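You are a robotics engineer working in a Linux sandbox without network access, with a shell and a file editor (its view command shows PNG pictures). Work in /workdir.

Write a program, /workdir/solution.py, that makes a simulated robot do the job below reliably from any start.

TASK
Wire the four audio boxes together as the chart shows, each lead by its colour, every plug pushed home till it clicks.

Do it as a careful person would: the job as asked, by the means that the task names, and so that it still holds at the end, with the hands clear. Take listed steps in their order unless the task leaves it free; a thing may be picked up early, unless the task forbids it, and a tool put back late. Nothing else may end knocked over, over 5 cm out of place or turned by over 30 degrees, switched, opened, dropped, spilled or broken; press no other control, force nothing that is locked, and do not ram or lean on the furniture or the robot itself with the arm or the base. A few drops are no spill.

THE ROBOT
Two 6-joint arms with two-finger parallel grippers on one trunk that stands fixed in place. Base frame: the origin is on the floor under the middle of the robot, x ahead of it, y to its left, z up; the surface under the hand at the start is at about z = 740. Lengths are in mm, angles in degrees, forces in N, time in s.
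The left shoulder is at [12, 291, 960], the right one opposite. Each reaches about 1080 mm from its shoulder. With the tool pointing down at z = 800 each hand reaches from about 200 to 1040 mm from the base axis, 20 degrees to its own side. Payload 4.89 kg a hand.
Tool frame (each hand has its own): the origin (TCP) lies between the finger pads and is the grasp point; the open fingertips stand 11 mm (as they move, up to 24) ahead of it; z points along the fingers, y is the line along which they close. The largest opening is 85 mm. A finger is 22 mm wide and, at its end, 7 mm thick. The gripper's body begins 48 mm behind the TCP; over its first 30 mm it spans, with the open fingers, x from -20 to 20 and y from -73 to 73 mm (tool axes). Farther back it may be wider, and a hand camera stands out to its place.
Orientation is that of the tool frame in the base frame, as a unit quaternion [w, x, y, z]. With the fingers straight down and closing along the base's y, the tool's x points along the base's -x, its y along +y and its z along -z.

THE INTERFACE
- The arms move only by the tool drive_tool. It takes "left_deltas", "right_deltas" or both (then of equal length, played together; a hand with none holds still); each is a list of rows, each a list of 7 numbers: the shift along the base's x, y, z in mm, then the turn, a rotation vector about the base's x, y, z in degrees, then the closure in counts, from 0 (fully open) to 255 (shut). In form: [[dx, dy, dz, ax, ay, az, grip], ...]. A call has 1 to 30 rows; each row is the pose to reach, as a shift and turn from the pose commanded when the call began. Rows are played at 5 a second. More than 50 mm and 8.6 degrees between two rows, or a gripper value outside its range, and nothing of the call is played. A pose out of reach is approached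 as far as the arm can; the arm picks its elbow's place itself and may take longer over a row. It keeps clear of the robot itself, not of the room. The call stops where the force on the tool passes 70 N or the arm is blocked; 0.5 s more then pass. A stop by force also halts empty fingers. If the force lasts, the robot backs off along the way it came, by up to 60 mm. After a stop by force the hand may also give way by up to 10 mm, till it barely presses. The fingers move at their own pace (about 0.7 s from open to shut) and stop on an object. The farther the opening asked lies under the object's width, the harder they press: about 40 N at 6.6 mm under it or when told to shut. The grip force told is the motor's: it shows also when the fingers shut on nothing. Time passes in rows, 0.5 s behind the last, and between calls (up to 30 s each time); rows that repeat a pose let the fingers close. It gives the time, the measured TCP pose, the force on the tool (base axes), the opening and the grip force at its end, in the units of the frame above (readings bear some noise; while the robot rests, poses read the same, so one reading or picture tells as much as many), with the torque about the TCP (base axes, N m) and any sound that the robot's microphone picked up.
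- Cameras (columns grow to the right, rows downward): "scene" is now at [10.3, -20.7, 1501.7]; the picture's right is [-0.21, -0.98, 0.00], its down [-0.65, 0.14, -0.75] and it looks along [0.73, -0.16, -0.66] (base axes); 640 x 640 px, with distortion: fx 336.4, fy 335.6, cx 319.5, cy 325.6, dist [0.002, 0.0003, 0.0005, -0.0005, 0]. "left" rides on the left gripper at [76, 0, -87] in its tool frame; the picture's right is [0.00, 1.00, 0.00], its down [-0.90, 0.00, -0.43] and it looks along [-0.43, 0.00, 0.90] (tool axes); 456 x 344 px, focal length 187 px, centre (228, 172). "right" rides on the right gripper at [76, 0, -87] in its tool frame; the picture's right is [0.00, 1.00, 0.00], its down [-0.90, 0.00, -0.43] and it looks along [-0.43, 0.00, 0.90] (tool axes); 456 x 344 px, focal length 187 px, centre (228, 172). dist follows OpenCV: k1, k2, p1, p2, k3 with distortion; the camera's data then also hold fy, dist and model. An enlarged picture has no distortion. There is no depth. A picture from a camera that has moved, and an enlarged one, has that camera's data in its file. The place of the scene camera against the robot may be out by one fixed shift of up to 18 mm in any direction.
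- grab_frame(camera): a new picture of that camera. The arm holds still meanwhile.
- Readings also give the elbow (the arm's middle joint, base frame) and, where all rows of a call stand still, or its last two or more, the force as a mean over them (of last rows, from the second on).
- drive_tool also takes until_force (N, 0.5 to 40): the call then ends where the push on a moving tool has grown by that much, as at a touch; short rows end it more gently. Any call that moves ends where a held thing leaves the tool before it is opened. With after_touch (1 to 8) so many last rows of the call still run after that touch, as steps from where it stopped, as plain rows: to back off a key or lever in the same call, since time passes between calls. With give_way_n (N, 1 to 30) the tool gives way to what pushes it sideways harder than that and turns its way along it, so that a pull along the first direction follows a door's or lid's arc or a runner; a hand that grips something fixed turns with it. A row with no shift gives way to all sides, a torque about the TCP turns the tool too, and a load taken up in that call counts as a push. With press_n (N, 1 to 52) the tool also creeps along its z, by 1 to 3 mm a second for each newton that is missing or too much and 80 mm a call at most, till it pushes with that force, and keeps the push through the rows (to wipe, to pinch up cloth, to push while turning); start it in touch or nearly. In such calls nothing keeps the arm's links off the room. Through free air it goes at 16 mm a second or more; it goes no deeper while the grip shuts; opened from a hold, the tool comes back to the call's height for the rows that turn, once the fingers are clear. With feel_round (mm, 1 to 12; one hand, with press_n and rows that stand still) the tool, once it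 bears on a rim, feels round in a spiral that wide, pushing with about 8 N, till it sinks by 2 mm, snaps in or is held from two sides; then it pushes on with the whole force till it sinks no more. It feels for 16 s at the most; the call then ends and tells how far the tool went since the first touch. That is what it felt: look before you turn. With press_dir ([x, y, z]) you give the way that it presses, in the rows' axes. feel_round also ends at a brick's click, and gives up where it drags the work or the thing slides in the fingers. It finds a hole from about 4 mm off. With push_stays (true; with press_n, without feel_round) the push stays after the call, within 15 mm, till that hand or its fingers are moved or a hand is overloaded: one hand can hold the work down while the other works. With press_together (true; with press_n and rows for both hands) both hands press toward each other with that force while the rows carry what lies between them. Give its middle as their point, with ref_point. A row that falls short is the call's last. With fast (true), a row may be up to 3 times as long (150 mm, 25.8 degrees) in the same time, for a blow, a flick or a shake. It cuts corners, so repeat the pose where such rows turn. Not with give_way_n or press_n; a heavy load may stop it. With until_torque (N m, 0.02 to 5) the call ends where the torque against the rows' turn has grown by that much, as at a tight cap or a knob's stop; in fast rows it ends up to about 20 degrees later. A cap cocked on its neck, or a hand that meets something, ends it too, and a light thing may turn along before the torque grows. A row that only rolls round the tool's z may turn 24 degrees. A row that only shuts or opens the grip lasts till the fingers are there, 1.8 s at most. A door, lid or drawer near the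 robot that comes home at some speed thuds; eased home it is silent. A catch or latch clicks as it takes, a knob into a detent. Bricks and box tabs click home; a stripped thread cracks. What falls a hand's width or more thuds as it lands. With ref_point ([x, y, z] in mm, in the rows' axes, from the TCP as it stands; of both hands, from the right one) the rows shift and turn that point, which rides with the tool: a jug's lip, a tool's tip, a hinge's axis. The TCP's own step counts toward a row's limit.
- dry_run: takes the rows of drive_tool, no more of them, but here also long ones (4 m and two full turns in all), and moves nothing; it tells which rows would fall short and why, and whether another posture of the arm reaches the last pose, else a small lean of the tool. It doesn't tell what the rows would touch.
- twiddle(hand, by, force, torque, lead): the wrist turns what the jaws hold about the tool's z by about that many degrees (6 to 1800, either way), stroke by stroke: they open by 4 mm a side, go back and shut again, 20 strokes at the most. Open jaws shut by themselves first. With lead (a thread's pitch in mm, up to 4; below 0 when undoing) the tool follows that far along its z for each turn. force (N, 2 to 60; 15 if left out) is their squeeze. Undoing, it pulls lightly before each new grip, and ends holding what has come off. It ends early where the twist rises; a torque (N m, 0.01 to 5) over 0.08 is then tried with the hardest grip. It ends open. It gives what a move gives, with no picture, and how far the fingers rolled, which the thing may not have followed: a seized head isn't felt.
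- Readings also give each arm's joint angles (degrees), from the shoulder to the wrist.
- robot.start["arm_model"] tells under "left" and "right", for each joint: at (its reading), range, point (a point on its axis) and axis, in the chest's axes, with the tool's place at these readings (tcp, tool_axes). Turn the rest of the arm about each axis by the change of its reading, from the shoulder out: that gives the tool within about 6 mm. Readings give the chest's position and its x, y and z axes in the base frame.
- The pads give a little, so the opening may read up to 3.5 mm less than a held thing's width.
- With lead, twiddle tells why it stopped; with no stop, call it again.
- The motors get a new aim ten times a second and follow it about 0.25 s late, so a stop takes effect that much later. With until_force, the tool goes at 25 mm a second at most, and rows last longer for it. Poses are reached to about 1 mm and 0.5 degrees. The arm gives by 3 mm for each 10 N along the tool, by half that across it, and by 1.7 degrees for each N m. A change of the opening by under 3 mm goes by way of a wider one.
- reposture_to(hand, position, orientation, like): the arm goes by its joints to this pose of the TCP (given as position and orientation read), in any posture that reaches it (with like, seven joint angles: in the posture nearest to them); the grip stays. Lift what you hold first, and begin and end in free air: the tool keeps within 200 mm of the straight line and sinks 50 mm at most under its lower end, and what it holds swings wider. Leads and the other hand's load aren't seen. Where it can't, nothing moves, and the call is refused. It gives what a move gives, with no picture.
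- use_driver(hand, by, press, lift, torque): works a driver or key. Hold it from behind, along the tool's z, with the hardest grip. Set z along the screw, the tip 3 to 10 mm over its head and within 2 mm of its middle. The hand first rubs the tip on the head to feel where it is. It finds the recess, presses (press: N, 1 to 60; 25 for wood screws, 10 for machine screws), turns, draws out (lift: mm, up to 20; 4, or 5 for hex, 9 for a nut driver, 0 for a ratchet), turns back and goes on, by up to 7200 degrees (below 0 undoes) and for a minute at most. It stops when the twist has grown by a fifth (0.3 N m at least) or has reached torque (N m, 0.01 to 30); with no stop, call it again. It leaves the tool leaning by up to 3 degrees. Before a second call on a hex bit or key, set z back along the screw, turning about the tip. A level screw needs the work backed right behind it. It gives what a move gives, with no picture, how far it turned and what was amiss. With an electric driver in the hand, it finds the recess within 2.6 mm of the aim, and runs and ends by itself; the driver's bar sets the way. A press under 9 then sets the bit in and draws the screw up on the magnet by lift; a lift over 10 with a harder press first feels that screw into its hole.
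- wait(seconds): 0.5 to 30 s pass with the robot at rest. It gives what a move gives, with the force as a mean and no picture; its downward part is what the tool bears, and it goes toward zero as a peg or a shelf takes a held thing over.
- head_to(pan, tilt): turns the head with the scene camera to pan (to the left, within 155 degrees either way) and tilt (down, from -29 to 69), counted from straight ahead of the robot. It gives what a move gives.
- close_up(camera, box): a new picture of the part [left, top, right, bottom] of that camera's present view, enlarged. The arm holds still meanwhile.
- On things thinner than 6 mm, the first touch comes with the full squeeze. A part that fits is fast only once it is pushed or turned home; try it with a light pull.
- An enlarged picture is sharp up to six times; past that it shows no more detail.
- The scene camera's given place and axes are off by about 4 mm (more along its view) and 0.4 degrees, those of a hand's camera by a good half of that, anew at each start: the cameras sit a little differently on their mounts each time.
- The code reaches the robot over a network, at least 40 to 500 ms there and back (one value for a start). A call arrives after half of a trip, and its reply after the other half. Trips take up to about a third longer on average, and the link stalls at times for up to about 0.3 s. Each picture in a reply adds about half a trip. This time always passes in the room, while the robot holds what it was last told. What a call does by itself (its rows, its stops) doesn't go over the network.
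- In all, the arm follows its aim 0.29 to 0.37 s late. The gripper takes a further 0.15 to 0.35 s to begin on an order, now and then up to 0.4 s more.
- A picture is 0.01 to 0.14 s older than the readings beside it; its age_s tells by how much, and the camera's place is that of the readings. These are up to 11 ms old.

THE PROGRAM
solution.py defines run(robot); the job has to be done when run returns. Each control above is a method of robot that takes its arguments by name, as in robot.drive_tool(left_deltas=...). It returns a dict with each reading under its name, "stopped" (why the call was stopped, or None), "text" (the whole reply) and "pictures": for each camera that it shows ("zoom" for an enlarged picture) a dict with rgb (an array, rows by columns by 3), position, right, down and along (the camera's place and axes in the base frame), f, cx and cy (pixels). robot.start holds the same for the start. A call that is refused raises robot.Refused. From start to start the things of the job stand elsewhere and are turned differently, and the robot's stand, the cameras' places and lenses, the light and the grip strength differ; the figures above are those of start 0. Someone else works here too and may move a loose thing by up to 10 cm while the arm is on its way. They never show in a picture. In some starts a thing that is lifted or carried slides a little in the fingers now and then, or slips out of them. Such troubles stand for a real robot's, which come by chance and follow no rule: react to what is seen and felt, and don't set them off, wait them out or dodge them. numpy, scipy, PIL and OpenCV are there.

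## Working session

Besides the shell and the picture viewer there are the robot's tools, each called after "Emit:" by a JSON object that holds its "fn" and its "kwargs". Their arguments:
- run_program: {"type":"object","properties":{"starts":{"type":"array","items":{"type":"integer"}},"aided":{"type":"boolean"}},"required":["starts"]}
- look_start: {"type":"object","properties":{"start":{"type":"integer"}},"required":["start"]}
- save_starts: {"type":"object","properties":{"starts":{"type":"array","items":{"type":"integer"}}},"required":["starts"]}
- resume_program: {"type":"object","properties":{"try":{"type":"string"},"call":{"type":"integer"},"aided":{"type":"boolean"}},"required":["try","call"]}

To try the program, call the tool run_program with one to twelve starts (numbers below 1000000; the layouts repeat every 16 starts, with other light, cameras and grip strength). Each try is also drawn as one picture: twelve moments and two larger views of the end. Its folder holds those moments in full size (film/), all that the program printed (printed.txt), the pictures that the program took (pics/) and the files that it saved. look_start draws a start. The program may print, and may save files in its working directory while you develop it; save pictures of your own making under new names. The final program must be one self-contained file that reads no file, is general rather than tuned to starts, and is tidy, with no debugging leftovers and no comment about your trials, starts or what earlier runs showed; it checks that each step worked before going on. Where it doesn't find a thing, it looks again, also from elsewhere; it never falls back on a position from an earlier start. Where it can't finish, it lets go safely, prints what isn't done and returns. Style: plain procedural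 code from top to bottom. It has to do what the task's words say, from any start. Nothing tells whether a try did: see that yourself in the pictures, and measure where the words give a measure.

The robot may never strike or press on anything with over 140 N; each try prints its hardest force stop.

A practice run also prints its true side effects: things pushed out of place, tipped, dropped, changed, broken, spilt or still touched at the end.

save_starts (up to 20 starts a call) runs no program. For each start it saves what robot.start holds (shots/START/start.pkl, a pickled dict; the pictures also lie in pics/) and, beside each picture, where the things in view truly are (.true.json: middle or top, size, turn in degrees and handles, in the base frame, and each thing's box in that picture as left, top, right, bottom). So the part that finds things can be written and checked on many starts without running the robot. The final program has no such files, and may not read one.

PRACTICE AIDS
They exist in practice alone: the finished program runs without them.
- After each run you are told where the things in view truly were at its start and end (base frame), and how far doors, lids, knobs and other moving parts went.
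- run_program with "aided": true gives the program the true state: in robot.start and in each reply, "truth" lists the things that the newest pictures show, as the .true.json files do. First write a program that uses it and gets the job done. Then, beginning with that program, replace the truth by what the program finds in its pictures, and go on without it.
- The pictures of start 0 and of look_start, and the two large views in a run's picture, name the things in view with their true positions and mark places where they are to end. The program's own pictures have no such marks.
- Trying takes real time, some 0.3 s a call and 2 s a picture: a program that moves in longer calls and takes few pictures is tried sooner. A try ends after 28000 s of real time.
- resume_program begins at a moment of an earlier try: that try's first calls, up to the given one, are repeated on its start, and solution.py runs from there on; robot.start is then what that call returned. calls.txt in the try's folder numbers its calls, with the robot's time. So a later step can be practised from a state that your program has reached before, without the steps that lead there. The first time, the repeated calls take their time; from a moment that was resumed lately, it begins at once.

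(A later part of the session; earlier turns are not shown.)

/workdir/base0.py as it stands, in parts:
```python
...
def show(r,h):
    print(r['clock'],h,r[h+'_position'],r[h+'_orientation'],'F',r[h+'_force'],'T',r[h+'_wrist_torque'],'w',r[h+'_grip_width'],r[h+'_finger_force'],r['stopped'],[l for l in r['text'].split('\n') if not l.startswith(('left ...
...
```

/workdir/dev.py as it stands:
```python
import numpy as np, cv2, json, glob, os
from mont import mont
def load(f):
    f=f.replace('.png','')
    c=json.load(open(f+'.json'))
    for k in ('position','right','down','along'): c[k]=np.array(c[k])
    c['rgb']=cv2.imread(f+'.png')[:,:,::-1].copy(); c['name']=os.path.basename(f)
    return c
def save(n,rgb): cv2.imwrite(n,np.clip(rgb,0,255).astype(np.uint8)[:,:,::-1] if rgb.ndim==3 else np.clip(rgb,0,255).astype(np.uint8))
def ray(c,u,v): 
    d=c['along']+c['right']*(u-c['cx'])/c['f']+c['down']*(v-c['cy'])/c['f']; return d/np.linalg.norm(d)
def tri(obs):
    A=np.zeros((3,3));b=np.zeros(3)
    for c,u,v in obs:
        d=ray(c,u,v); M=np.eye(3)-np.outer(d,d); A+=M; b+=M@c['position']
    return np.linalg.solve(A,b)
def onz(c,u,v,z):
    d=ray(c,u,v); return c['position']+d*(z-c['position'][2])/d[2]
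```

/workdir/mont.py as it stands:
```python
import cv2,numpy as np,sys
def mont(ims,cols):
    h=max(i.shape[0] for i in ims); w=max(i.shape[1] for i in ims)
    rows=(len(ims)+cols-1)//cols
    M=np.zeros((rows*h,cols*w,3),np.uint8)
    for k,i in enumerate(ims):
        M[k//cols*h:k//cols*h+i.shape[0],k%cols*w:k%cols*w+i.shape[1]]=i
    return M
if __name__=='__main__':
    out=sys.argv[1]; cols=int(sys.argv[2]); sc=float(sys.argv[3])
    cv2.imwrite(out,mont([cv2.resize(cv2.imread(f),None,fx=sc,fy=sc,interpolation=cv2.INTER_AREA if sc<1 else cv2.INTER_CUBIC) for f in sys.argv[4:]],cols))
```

View /workdir/v/a.png

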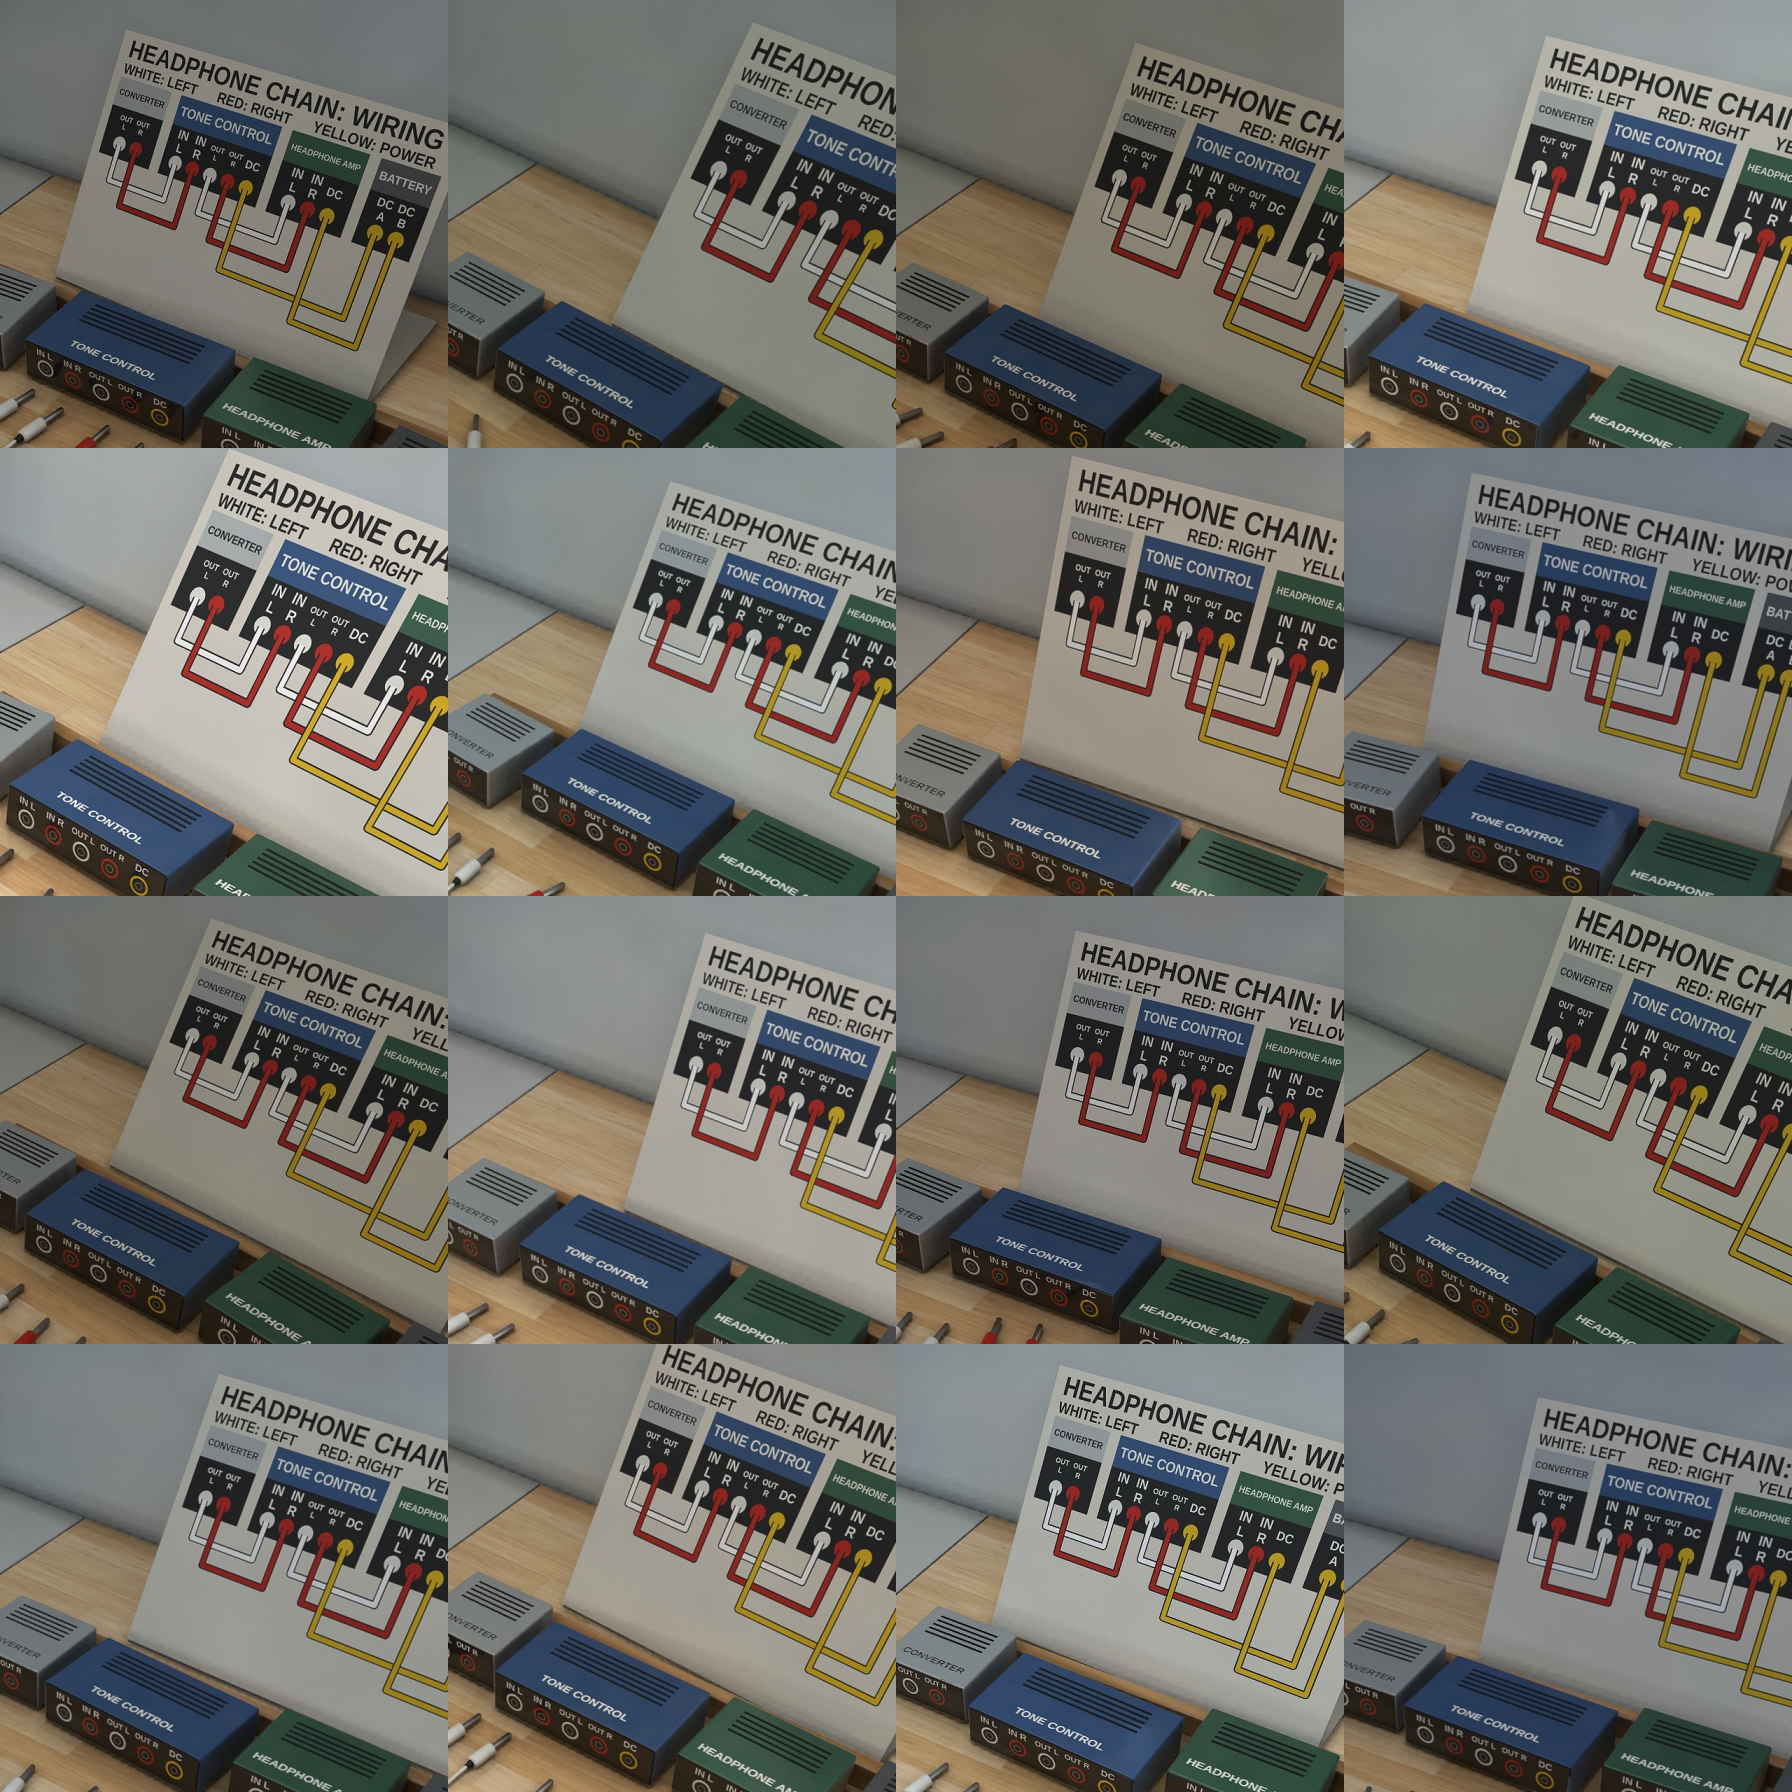

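View /workdir/v/b.png

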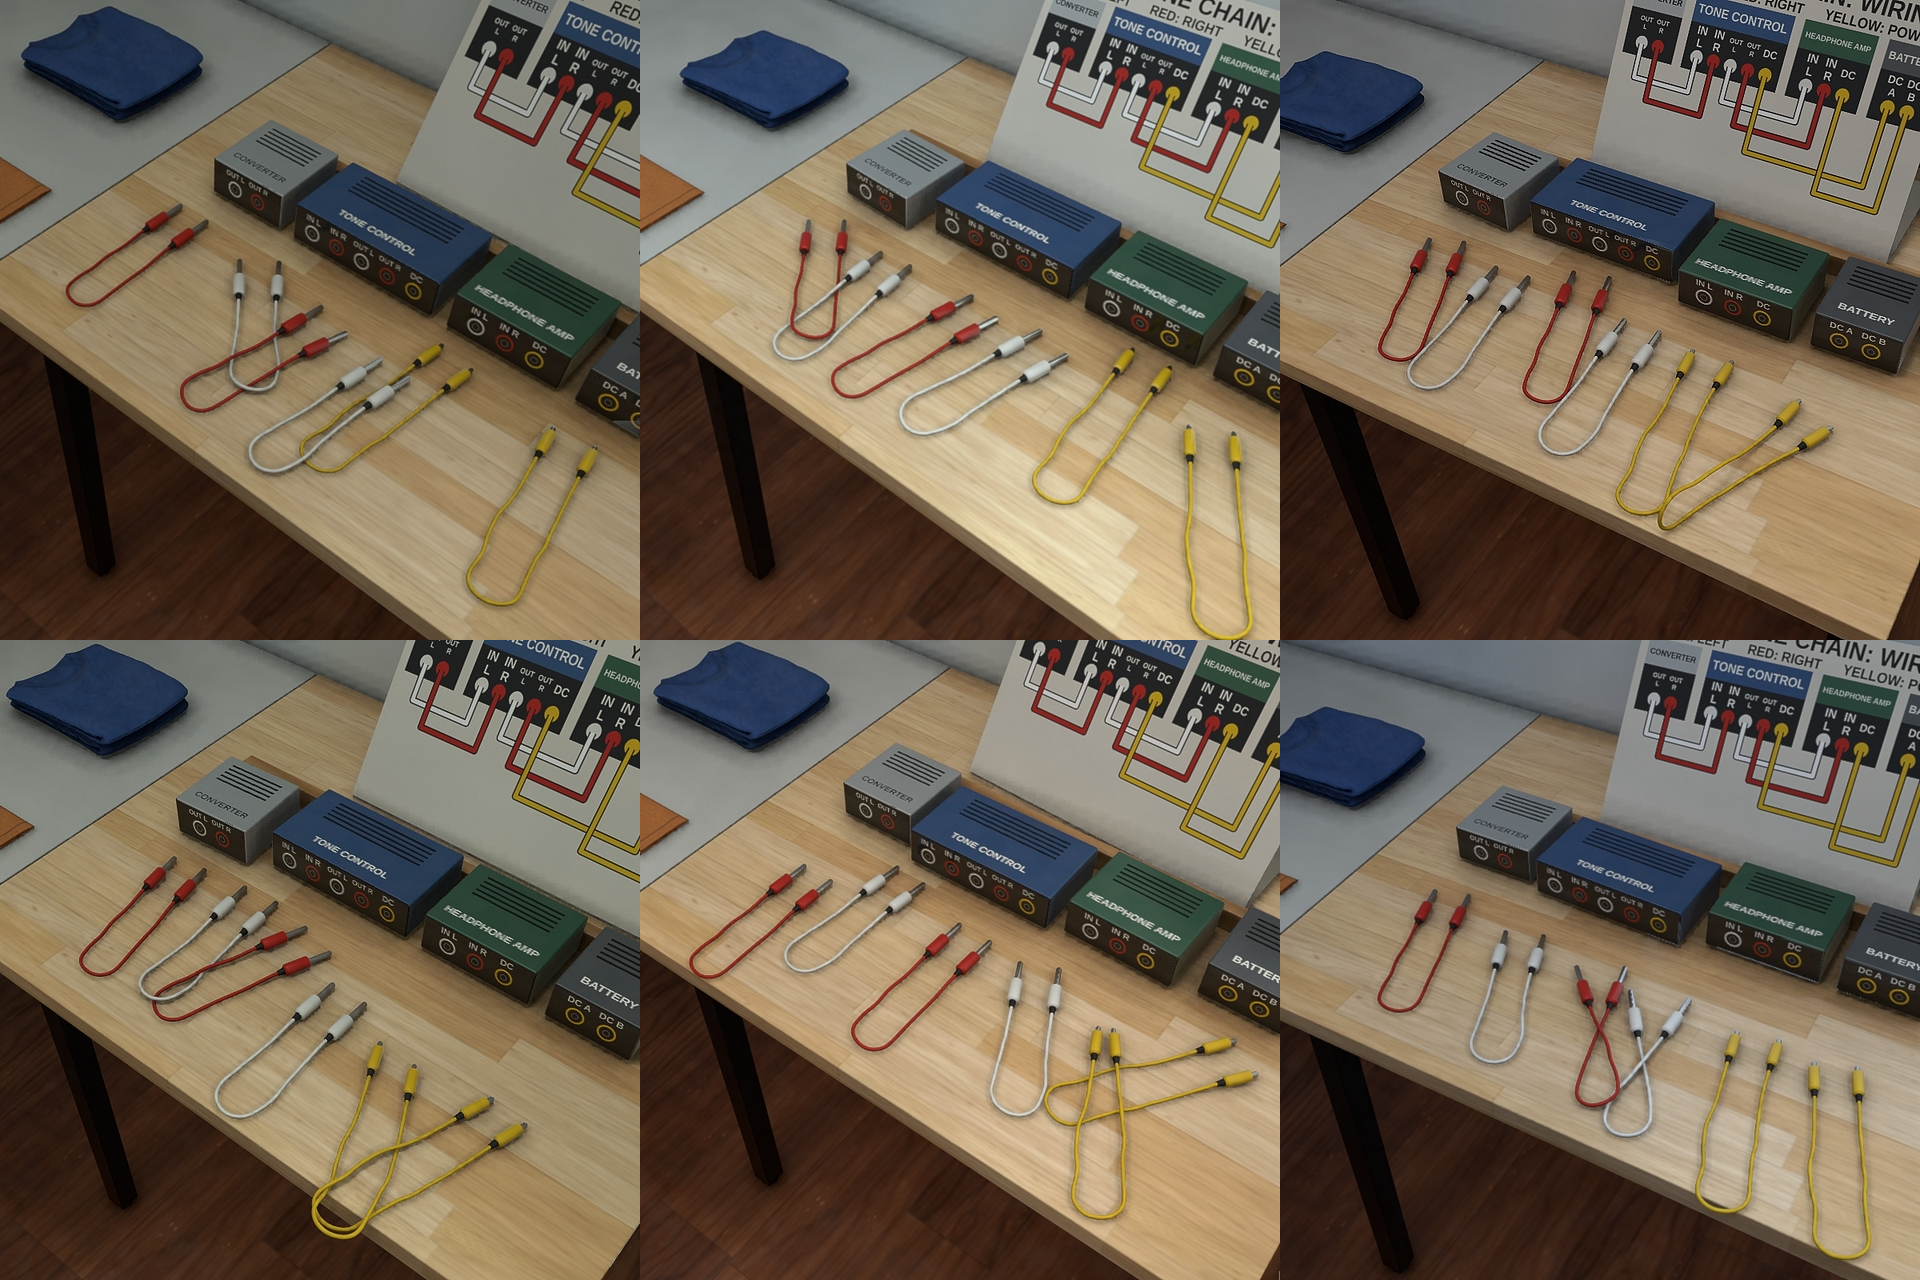

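```bash
cd /workdir; cat > p_geo.py <<'E'
# ---------------------------------------------------------------- geometry and pictures

def unit(v):
    return np.asarray(v, float) / np.linalg.norm(v)


def heading(yaw):
    """The level unit vector at this angle (degrees) from the base's x."""
    return np.array([np.cos(np.radians(yaw)), np.sin(np.radians(yaw)), 0.0])


def yaw_of(v):
    return float(np.degrees(np.arctan2(v[1], v[0])))


def wrap(angle):
    return (angle + 180.0) % 360.0 - 180.0


def turn(axis, degrees):
    return Rotation.from_rotvec(unit(axis) * np.radians(degrees)).as_matrix()


def tool_axes(yaw, pitch, roll=0.0):
    """Tool axes with the fingers down, leaning ahead along yaw by pitch, rolled about that heading."""
    return turn(UP, yaw) @ turn([1, 0, 0], roll) @ turn([0, 1, 0], -pitch) @ np.diag([-1.0, 1.0, -1.0])


def as_view(picture):
    """A picture with its camera: place p and axes R (columns: right, down, along)."""
    axes = np.column_stack([picture["right"], picture["down"], picture["along"]])
    return {"rgb": np.asarray(picture["rgb"], np.float32), "p": np.array(picture["position"], float),
            "R": Rotation.from_matrix(axes).as_matrix(), "f": picture["f"], "fy": picture.get("fy", picture["f"]),
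            "cx": picture["cx"], "cy": picture["cy"], "dist": picture.get("dist")}


def project(view, points):
    q = (np.asarray(points, float) - view["p"]) @ view["R"]
    depth = np.maximum(q[..., 2], 1.0)
    x, y = q[..., 0] / depth, q[..., 1] / depth
    if view["dist"] is not None:
        k1, k2, p1, p2, k3 = view["dist"]
        r2 = np.minimum(x * x + y * y, 4.0)
        gain = 1 + r2 * (k1 + r2 * (k2 + r2 * k3))
        x, y = x * gain + 2 * p1 * x * y + p2 * (r2 + 2 * x * x), y * gain + p1 * (r2 + 2 * y * y) + 2 * p2 * x * y
    return np.stack([view["cx"] + view["f"] * x, view["cy"] + view["fy"] * y], -1)


def in_view(view, points, margin=0.0):
    uv = project(view, points)
    rows, columns = view["rgb"].shape[:2]
    return (uv[..., 0] > margin) & (uv[..., 0] < columns - margin) & (uv[..., 1] > margin) & (uv[..., 1] < rows - margin)


def sample(view, points, image=None):
    """The picture's values (or those of an image made from it) where these points show."""
    uv = (project(view, points) - 0.5).astype(np.float32)
    image = view["rgb"] if image is None else image
    count = uv[..., 0].size
    flat = np.zeros((-(-count // 1000) * 1000, 2), np.float32)
    flat[:count] = uv.reshape(-1, 2)
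    values = cv2.remap(image, flat.reshape(-1, 1000, 2), None, cv2.INTER_LINEAR, borderMode=cv2.BORDER_CONSTANT)
    return values.reshape(len(flat), -1)[:count].reshape(uv.shape[:-1] + image.shape[2:])


E
cat > p_head.py <<'E'
import cv2
import numpy as np
from scipy import ndimage
from scipy.optimize import least_squares
from scipy.spatial.transform import Rotation

UP = np.array([0.0, 0.0, 1.0])
E
cat > t1.py <<'E'
exec(open('p_head.py').read()); exec(open('p_geo.py').read())
from dev import *
P='runs/003_start0/pics/'
V=[as_view(load(f)) for f in sorted(glob.glob(P+'*.png'))[3:15]]
def feat(rgb,col):
    return {'w':rgb.mean(-1),'r':rgb[...,0]-rgb[...,1],'y':(rgb[...,0]+rgb[...,1])/2-rgb[...,2]*.5}[col]
ims=[]
for v,c,yaw in [(V[3],[701,-310.3,767],-45),(V[7],[861,-150.8,766.6],-45.2),(V[1],[588,-397,765],-52),(V[5],[810,-201,767],-45.2)]:
    s=heading(yaw-90); a,b=np.meshgrid(np.arange(-65,65,.2),np.arange(32,-30,-.2))
    ims.append(sample(v,np.array(c)+a[...,None]*s+b[...,None]*UP))
save('v/a.png',mont([i.astype(np.uint8) for i in ims],2))
c=np.array([726.4,-284.9,767.1]);s=heading(-135)
r=np.arange(0,14,.25);t=np.radians(np.arange(0,360,10))
pts=c+r[:,None,None]*(np.cos(t)[:,None]*s+np.sin(t)[:,None]*UP)
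print(np.c_[r,sample(V[3],pts).mean((1,2))].round(1).tolist())
E
python3 t1.py
```

```text
[[0.0, 34.7], [0.2, 35.0], [0.5, 36.3], [0.8, 36.6], [1.0, 36.3], [1.2, 36.2], [1.5, 36.3], [1.8, 36.8], [2.0, 36.8], [2.2, 36.7], [2.5, 35.9], [2.8, 34.6], [3.0, 37.8], [3.2, 49.5], [3.5, 66.2], [3.8, 71.8], [4.0, 68.3], [4.2, 70.1], [4.5, 68.1], [4.8, 58.0], [5.0, 44.9], [5.2, 39.4], [5.5, 38.6], [5.8, 39.7], [6.0, 40.0], [6.2, 40.1], [6.5, 40.2], [6.8, 40.1], [7.0, 39.5], [7.2, 36.2], [7.5, 33.0], [7.8, 47.0], [8.0, 78.9], [8.2, 116.0], [8.5, 144.0], [8.8, 152.6], [9.0, 151.1], [9.2, 149.4], [9.5, 149.7], [9.8, 154.4], [10.0, 155.6], [10.2, 128.5], [10.5, 91.0], [10.8, 60.6], [11.0, 36.8], [11.2, 36.4], [11.5, 38.0], [11.8, 39.0], [12.0, 39.4], [12.2, 39.2], [12.5, 39.0], [12.8, 39.1], [13.0, 39.2], [13.2, 39.3], [13.5, 39.2], [13.8, 39.1]]
```

View /workdir/v/a.png

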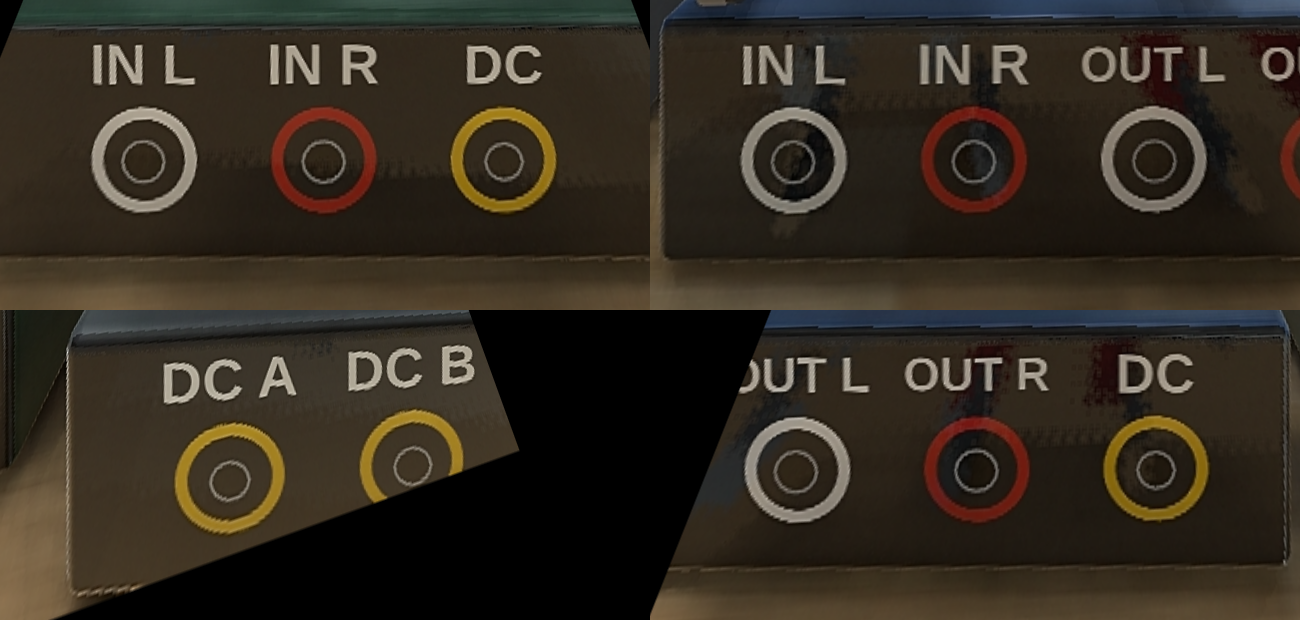

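```bash
cd /workdir; cat > t2.py <<'E'
exec(open('p_head.py').read()); exec(open('p_geo.py').read())
from dev import *
import time
RING=9.25
def ring_map(view,points,yaw):
    side=heading(yaw-90); red=np.log(view['rgb'][...,0]+8)
    sc=0; col=0
    for t in np.radians(np.arange(0,360,30)):
        d=np.cos(t)*side+np.sin(t)*UP
        a,b,c=[sample(view,points+r*d,red) for r in (6.0,RING,12.5)]
        sc=sc+np.clip(b-np.maximum(a,c),-.2,.5)/6
    return sc
out={}
for s in range(16):
    v=as_view(load(f'sz/{s}_1.png'))
    x,y=np.meshgrid(np.arange(400,1150,1.),np.arange(-600,150,1.))
    G=np.stack([x,y,0*x+765],-1)
    t=time.time(); sc=ring_map(v,G,-42)
    pk=(sc==ndimage.maximum_filter(sc,15))&(sc>.4)
    pts=G[pk]; o=np.argsort(-pts[:,1]); 
    out[s]=pts[o]
    print(s,round(time.time()-t,1),[(int(p[0]),int(p[1]),round(float(q),1)) for p,q in zip(pts[o],sc[pk][o])])
import pickle; pickle.dump(out,open('rings16.pkl','wb'))
E
python3 t2.py; python3 mont.py v/a.png 4 0.6 sz/{0,1,3,6,7,9,14,15}_0.png
```

```text
0 1.9 [(983, -24, 1.0), (984, -24, 1.0), (959, -51, 1.0), (902, -120, 1.0), (902, -121, 1.0), (901, -121, 1.0), (876, -146, 0.9), (851, -172, 1.0), (850, -172, 1.0), (849, -172, 1.0), (824, -198, 1.0), (866, -223, 0.4), (799, -223, 1.0), (798, -223, 1.0), (741, -281, 1.0), (740, -281, 1.0), (740, -282, 1.0), (741, -282, 1.0), (715, -307, 1.0), (689, -333, 1.0), (688, -333, 1.0), (614, -382, 1.0), (587, -405, 1.0)]
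1 2.2 [(935, -87, 1.0), (936, -87, 1.0), (909, -113, 0.8), (849, -173, 1.0), (851, -173, 1.0), (850, -173, 1.0), (824, -199, 0.9), (799, -224, 1.0), (798, -224, 1.0), (799, -225, 1.0), (798, -225, 1.0), (773, -250, 1.0), (748, -276, 1.0), (747, -276, 1.0), (690, -334, 1.0), (689, -334, 1.0), (664, -360, 1.0), (639, -385, 1.0), (638, -385, 1.0), (639, -386, 1.0), (578, -446, 1.0), (578, -447, 1.0), (553, -472, 0.5)]
2 2.2 [(984, -52, 1.0), (985, -52, 1.0), (983, -52, 1.0), (959, -77, 0.9), (900, -137, 1.0), (898, -138, 1.0), (899, -138, 1.0), (873, -163, 1.0), (849, -188, 1.0), (848, -188, 1.0), (848, -189, 1.0), (847, -189, 1.0), (823, -214, 1.0), (797, -239, 1.0), (798, -239, 1.0), (796, -240, 1.0), (798, -240, 1.0), (797, -240, 1.0), (740, -297, 1.0), (739, -297, 1.0), (739, -298, 1.0), (738, -298, 1.0), (740, -298, 1.0), (713, -323, 1.0), (714, -323, 1.0), (688, -348, 1.0), (689, -348, 1.0), (687, -349, 1.0), (689, -349, 1.0), (688, -349, 1.0), (613, -399, 1.0), (612, -399, 1.0), (586, -423, 1.0), (586, -424, 1.0), (587, -424, 1.0)]
3 2.2 [(967, -82, 1.0), (968, -82, 1.0), (966, -82, 1.0), (944, -110, 0.9), (883, -176, 1.0), (882, -176, 1.0), (857, -202, 0.9), (830, -228, 1.0), (831, -228, 1.0), (831, -229, 1.0), (805, -254, 1.0), (778, -280, 1.0), (779, -280, 1.0), (778, -281, 1.0), (779, -281, 1.0), (730, -353, 1.0), (731, -353, 1.0), (730, -354, 1.0), (731, -354, 1.0), (705, -380, 1.0), (679, -406, 1.0), (679, -407, 1.0), (617, -469, 1.0), (617, -470, 1.0), (591, -495, 1.0), (591, -496, 1.0)]
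4 2.3 [(1056, 10, 0.4), (1030, 0, 1.0), (1006, -30, 0.9), (932, -90, 1.0), (933, -90, 1.0), (932, -91, 1.0), (933, -91, 1.0), (907, -117, 1.0), (882, -143, 1.0), (883, -143, 1.0), (881, -144, 1.0), (882, -144, 1.0), (857, -170, 1.0), (831, -196, 1.0), (832, -196, 1.0), (831, -197, 1.0), (832, -197, 1.0), (773, -264, 1.0), (774, -264, 1.0), (749, -291, 1.0), (750, -291, 1.0), (724, -318, 1.0), (725, -318, 1.0), (724, -319, 1.0), (725, -319, 1.0), (666, -379, 1.0), (667, -379, 1.0), (666, -380, 1.0), (640, -404, 1.0), (641, -404, 1.0), (640, -405, 1.0), (641, -405, 1.0)]
5 2.3 [(976, -40, 0.8), (948, -64, 0.6), (897, -144, 1.0), (871, -170, 0.8), (845, -196, 1.0), (844, -196, 1.0), (819, -222, 0.9), (793, -248, 1.0), (794, -248, 1.0), (735, -306, 1.0), (735, -307, 1.0), (734, -307, 1.0), (709, -332, 0.9), (683, -358, 1.0), (684, -358, 1.0), (683, -359, 1.0), (621, -420, 1.0), (622, -420, 1.0), (621, -421, 1.0), (597, -446, 0.7)]
6 2.3 [(852, -25, 1.0), (851, -25, 1.0), (826, -50, 0.7), (765, -111, 1.0), (741, -136, 0.8), (715, -162, 1.0), (690, -187, 0.9), (664, -213, 1.0), (665, -213, 1.0), (606, -271, 1.0), (607, -271, 1.0), (581, -297, 0.9), (556, -322, 1.0), (556, -323, 1.0), (486, -376, 1.0), (457, -399, 1.0), (1055, -574, 0.4), (1035, -579, 0.5)]
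7 2.2 [(928, -138, 1.0), (927, -138, 1.0), (903, -165, 0.9), (840, -236, 1.0), (841, -236, 1.0), (815, -262, 0.9), (790, -287, 1.0), (788, -287, 1.0), (789, -287, 1.0), (789, -288, 1.0), (788, -288, 1.0), (763, -313, 0.9), (738, -339, 1.0), (737, -339, 1.0), (673, -387, 1.0), (672, -387, 1.0), (647, -413, 1.0), (621, -438, 1.0), (621, -439, 1.0), (566, -510, 1.0), (565, -510, 1.0), (566, -511, 1.0), (540, -535, 1.0), (540, -536, 1.0), (540, -537, 1.0)]
8 2.1 [(981, -16, 1.0), (982, -16, 1.0), (980, -16, 1.0), (980, -17, 1.0), (956, -43, 0.9), (884, -98, 1.0), (885, -98, 1.0), (883, -99, 1.0), (884, -99, 1.0), (859, -126, 0.9), (836, -153, 1.0), (835, -153, 1.0), (834, -153, 1.0), (811, -180, 1.0), (787, -207, 1.0), (786, -207, 1.0), (786, -208, 1.0), (737, -269, 1.0), (736, -269, 1.0), (708, -294, 0.9), (681, -318, 1.0), (626, -391, 1.0), (626, -392, 1.0), (600, -417, 1.0), (600, -418, 1.0)]
9 2.0 [(932, 9, 0.9), (907, -15, 0.6), (849, -84, 1.0), (824, -109, 0.7), (797, -135, 1.0), (773, -160, 0.8), (748, -185, 1.0), (690, -243, 1.0), (691, -243, 1.0), (665, -268, 0.9), (639, -294, 1.0), (640, -294, 1.0), (579, -354, 1.0), (579, -355, 1.0), (554, -380, 1.0)]
10 1.9 [(1038, -61, 1.0), (1009, -85, 0.8), (949, -157, 1.0), (949, -158, 1.0), (948, -158, 1.0), (923, -183, 1.0), (898, -209, 1.0), (896, -209, 1.0), (897, -209, 1.0), (896, -210, 1.0), (897, -210, 1.0), (871, -235, 1.0), (845, -261, 1.0), (846, -261, 1.0), (771, -301, 1.0), (770, -301, 1.0), (769, -301, 1.0), (770, -302, 1.0), (744, -327, 1.0), (719, -353, 1.0), (718, -353, 1.0), (719, -354, 1.0), (718, -354, 1.0), (662, -421, 1.0), (661, -422, 1.0), (662, -422, 1.0), (636, -447, 1.0), (637, -448, 1.0), (636, -448, 1.0)]
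11 2.0 [(938, 25, 1.0), (939, 25, 1.0), (937, 24, 1.0), (913, -3, 0.9), (867, -82, 1.0), (866, -82, 1.0), (865, -82, 1.0), (840, -108, 0.9), (815, -134, 1.0), (814, -134, 1.0), (789, -160, 1.0), (845, -171, 0.4), (763, -186, 1.0), (762, -186, 1.0), (704, -245, 1.0), (704, -246, 1.0), (678, -272, 1.0), (652, -297, 1.0), (652, -298, 1.0), (653, -298, 1.0), (590, -360, 1.0), (591, -360, 1.0), (590, -361, 1.0), (565, -386, 1.0), (564, -386, 1.0), (565, -387, 1.0), (1138, -584, 0.4)]
12 2.0 [(1012, -71, 1.0), (1013, -71, 1.0), (988, -96, 0.8), (924, -147, 1.0), (897, -171, 0.8), (871, -195, 1.0), (870, -195, 1.0), (844, -220, 0.8), (818, -244, 1.0), (817, -244, 1.0), (767, -317, 1.0), (766, -317, 1.0), (767, -318, 1.0), (766, -318, 1.0), (741, -343, 1.0), (716, -368, 1.0), (715, -368, 1.0), (716, -369, 1.0), (715, -369, 1.0), (650, -429, 1.0), (649, -429, 1.0), (624, -454, 1.0), (623, -454, 1.0)]
13 2.2 [(933, -57, 1.0), (932, -57, 1.0), (906, -83, 0.8), (831, -126, 1.0), (833, -126, 1.0), (832, -126, 1.0), (806, -152, 0.8), (780, -177, 1.0), (781, -177, 1.0), (780, -178, 1.0), (779, -178, 1.0), (754, -203, 0.9), (728, -229, 1.0), (727, -229, 1.0), (678, -293, 1.0), (677, -293, 1.0), (677, -294, 1.0), (678, -294, 1.0), (651, -318, 1.0), (624, -343, 1.0), (565, -418, 1.0), (565, -419, 1.0), (539, -443, 1.0), (540, -444, 1.0), (539, -444, 1.0)]
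14 1.9 [(864, -97, 1.0), (863, -97, 1.0), (839, -122, 0.9), (764, -166, 1.0), (763, -166, 1.0), (737, -190, 0.9), (711, -215, 1.0), (710, -215, 1.0), (684, -240, 0.9), (658, -264, 1.0), (618, -343, 1.0), (618, -344, 1.0), (593, -369, 1.0), (567, -394, 1.0), (567, -395, 1.0), (566, -395, 1.0), (502, -447, 1.0), (502, -448, 1.0), (476, -472, 1.0), (476, -473, 1.0), (1147, -533, 0.5)]
15 2.0 [(979, -147, 1.0), (978, -147, 1.0), (953, -173, 0.9), (888, -222, 1.0), (863, -246, 0.9), (836, -271, 1.0), (837, -271, 1.0), (811, -295, 0.9), (785, -320, 1.0), (784, -320, 1.0), (738, -394, 1.0), (736, -394, 1.0), (737, -394, 1.0), (712, -420, 1.0), (687, -445, 1.0), (686, -445, 1.0), (687, -446, 1.0), (627, -506, 1.0), (626, -507, 1.0), (627, -507, 1.0), (601, -532, 1.0), (602, -532, 1.0), (601, -533, 1.0), (602, -533, 1.0)]
```

View /workdir/v/a.png

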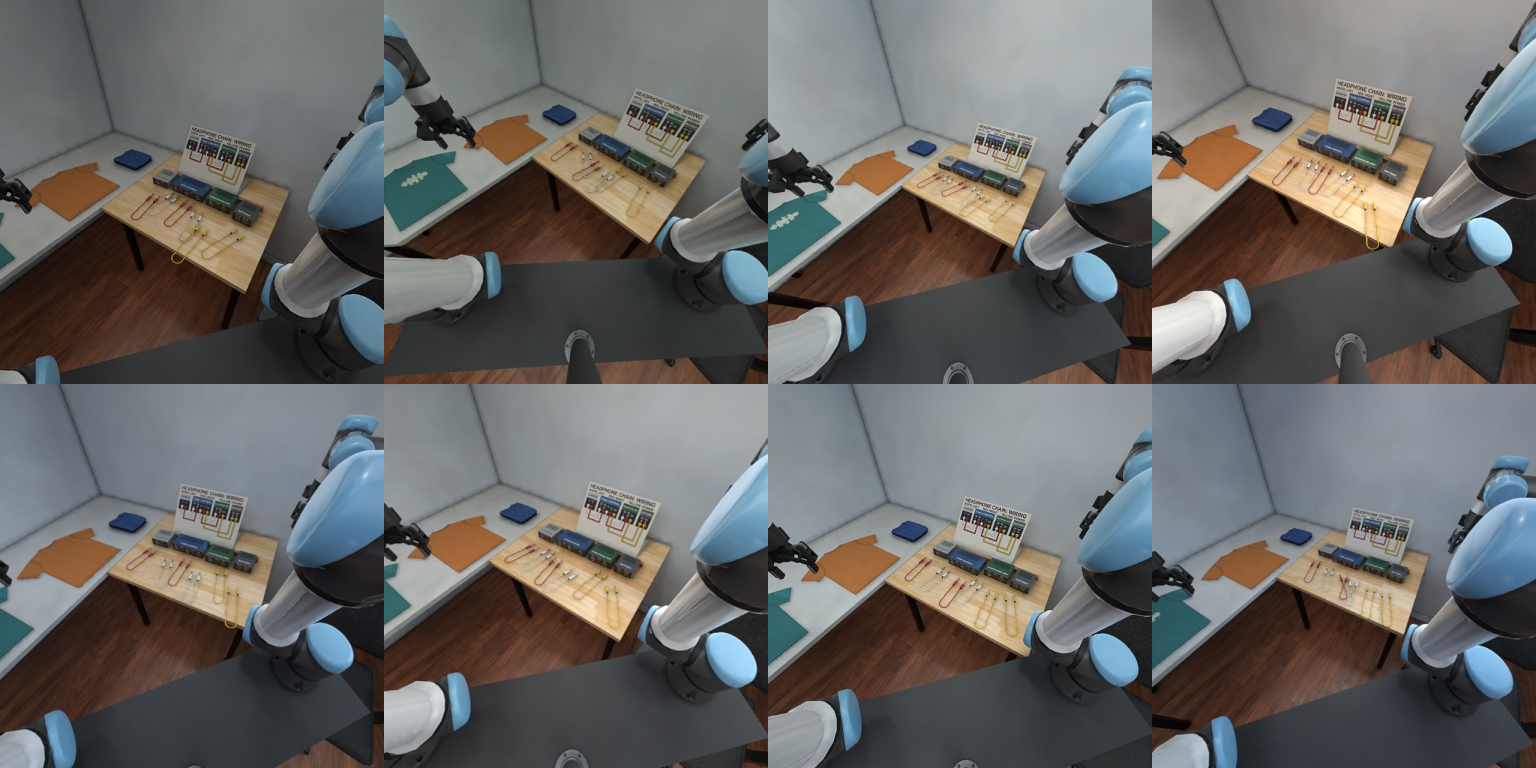

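```bash
cd /workdir; cat > t3.py <<'E'
exec(open('p_head.py').read()); exec(open('p_geo.py').read())
def stretch(h,p,R):
    sg=1 if h=='right' else -1
    W=np.array(p)-242*R[:,2]-[60,-420*sg,960]
    r=np.hypot(*W[:2]); a=np.arctan2(W[1],W[0])-sg*np.arcsin(134/r)
    e=np.array([np.cos(a),np.sin(a),0]); n=np.cross(UP,e)
    ax=unit(np.cross(R[:,2],n)); 
    w1=W-100*ax-134*sg*n
    return np.linalg.norm(w1)
for S in [(1045,-65),(1040,5),(985,-25),(950,-157),(932,-90),(850,-260),(602,-533),(457,-399)]:
  print(S)
  for h in ('left','right'):
    for roll in (0,20,-20):
      print('  ',h,roll,[(pit,int(stretch(h,np.r_[S,764]-15*heading(-45)-18*tool_axes(-45,pit,roll)[:,2],tool_axes(-45,pit,roll)))) for pit in (0,15,25,30,35,40,45,50)])
print(stretch('right',[839.9, -150.1, 820.4],tool_axes(-42,20)), np.sqrt(425**2+392**2+2*425*392*np.cos(np.radians(66.5))))
E
python3 t3.py
```

```text
(1045, -65)
   left 0 [(0, 977), (15, 914), (25, 878), (30, 863), (35, 849), (40, 838), (45, 829), (50, 823)]
   left 20 [(0, 951), (15, 892), (25, 859), (30, 846), (35, 834), (40, 825), (45, 818), (50, 813)]
   left -20 [(0, 1011), (15, 945), (25, 905), (30, 888), (35, 872), (40, 859), (45, 849), (50, 841)]
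   right 0 [(0, 934), (15, 907), (25, 893), (30, 887), (35, 883), (40, 879), (45, 877), (50, 877)]
   right 20 [(0, 855), (15, 834), (25, 827), (30, 826), (35, 826), (40, 829), (45, 833), (50, 839)]
   right -20 [(0, 1021), (15, 990), (25, 970), (30, 959), (35, 950), (40, 940), (45, 931), (50, 924)]
(1040, 5)
   left 0 [(0, 943), (15, 882), (25, 847), (30, 831), (35, 818), (40, 807), (45, 798), (50, 793)]
   left 20 [(0, 912), (15, 855), (25, 823), (30, 810), (35, 799), (40, 790), (45, 784), (50, 780)]
   left -20 [(0, 983), (15, 918), (25, 878), (30, 861), (35, 845), (40, 831), (45, 821), (50, 813)]
   right 0 [(0, 956), (15, 933), (25, 921), (30, 917), (35, 913), (40, 910), (45, 909), (50, 908)]
   right 20 [(0, 875), (15, 858), (25, 853), (30, 853), (35, 855), (40, 858), (45, 863), (50, 869)]
   right -20 [(0, 1046), (15, 1019), (25, 1000), (30, 991), (35, 982), (40, 974), (45, 965), (50, 958)]
(985, -25)
   left 0 [(0, 905), (15, 842), (25, 806), (30, 791), (35, 777), (40, 766), (45, 757), (50, 752)]
   left 20 [(0, 878), (15, 819), (25, 787), (30, 773), (35, 762), (40, 753), (45, 746), (50, 742)]
   left -20 [(0, 941), (15, 874), (25, 835), (30, 817), (35, 801), (40, 788), (45, 777), (50, 770)]
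   right 0 [(0, 893), (15, 870), (25, 858), (30, 854), (35, 850), (40, 847), (45, 846), (50, 846)]
   right 20 [(0, 812), (15, 795), (25, 790), (30, 790), (35, 792), (40, 795), (45, 800), (50, 807)]
   right -20 [(0, 983), (15, 956), (25, 937), (30, 928), (35, 919), (40, 911), (45, 903), (50, 895)]
(950, -157)
   left 0 [(0, 939), (15, 874), (25, 837), (30, 821), (35, 807), (40, 796), (45, 787), (50, 780)]
   left 20 [(0, 923), (15, 861), (25, 827), (30, 812), (35, 800), (40, 790), (45, 782), (50, 777)]
   left -20 [(0, 963), (15, 895), (25, 855), (30, 838), (35, 823), (40, 810), (45, 800), (50, 793)]
   right 0 [(0, 813), (15, 783), (25, 767), (30, 761), (35, 756), (40, 752), (45, 750), (50, 750)]
   right 20 [(0, 736), (15, 711), (25, 703), (30, 701), (35, 701), (40, 703), (45, 707), (50, 713)]
   right -20 [(0, 899), (15, 864), (25, 842), (30, 831), (35, 821), (40, 811), (45, 802), (50, 795)]
(932, -90)
   left 0 [(0, 888), (15, 824), (25, 787), (30, 771), (35, 757), (40, 746), (45, 737), (50, 731)]
   left 20 [(0, 868), (15, 807), (25, 774), (30, 760), (35, 747), (40, 738), (45, 730), (50, 725)]
   left -20 [(0, 916), (15, 849), (25, 809), (30, 791), (35, 776), (40, 763), (45, 753), (50, 746)]
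   right 0 [(0, 819), (15, 793), (25, 780), (30, 775), (35, 771), (40, 768), (45, 766), (50, 766)]
   right 20 [(0, 739), (15, 719), (25, 713), (30, 712), (35, 714), (40, 717), (45, 721), (50, 728)]
   right -20 [(0, 907), (15, 877), (25, 858), (30, 848), (35, 839), (40, 830), (45, 821), (50, 814)]
(850, -260)
   left 0 [(0, 920), (15, 854), (25, 816), (30, 800), (35, 786), (40, 775), (45, 766), (50, 759)]
   left 20 [(0, 916), (15, 852), (25, 817), (30, 801), (35, 788), (40, 777), (45, 769), (50, 763)]
   left -20 [(0, 931), (15, 863), (25, 824), (30, 807), (35, 793), (40, 781), (45, 772), (50, 766)]
   right 0 [(0, 689), (15, 654), (25, 635), (30, 628), (35, 622), (40, 618), (45, 616), (50, 616)]
   right 20 [(0, 615), (15, 585), (25, 573), (30, 570), (35, 570), (40, 571), (45, 575), (50, 582)]
   right -20 [(0, 771), (15, 732), (25, 707), (30, 695), (35, 684), (40, 674), (45, 666), (50, 659)]
(602, -533)
   left 0 [(0, 975), (15, 912), (25, 876), (30, 861), (35, 848), (40, 837), (45, 829), (50, 823)]
   left 20 [(0, 1002), (15, 938), (25, 901), (30, 885), (35, 871), (40, 860), (45, 850), (50, 843)]
   left -20 [(0, 954), (15, 891), (25, 857), (30, 843), (35, 832), (40, 823), (45, 816), (50, 812)]
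   right 0 [(0, 429), (15, 372), (25, 342), (30, 330), (35, 321), (40, 315), (45, 313), (50, 315)]
   right 20 [(0, 380), (15, 323), (25, 296), (30, 287), (35, 281), (40, 280), (45, 282), (50, 288)]
   right -20 [(0, 486), (15, 429), (25, 396), (30, 381), (35, 370), (40, 360), (45, 355), (50, 353)]
(457, -399)
   left 0 [(0, 788), (15, 725), (25, 690), (30, 676), (35, 663), (40, 653), (45, 646), (50, 641)]
   left 20 [(0, 822), (15, 758), (25, 721), (30, 706), (35, 692), (40, 681), (45, 672), (50, 666)]
   left -20 [(0, 761), (15, 699), (25, 666), (30, 653), (35, 642), (40, 634), (45, 629), (50, 626)]
   right 0 [(0, 271), (15, 225), (25, 204), (30, 197), (35, 194), (40, 194), (45, 198), (50, 205)]
   right 20 [(0, 200), (15, 151), (25, 136), (30, 136), (35, 140), (40, 150), (45, 163), (50, 179)]
   right -20 [(0, 349), (15, 305), (25, 279), (30, 268), (35, 259), (40, 251), (45, 247), (50, 245)]
682.4966360997976 683.4853252015672
```

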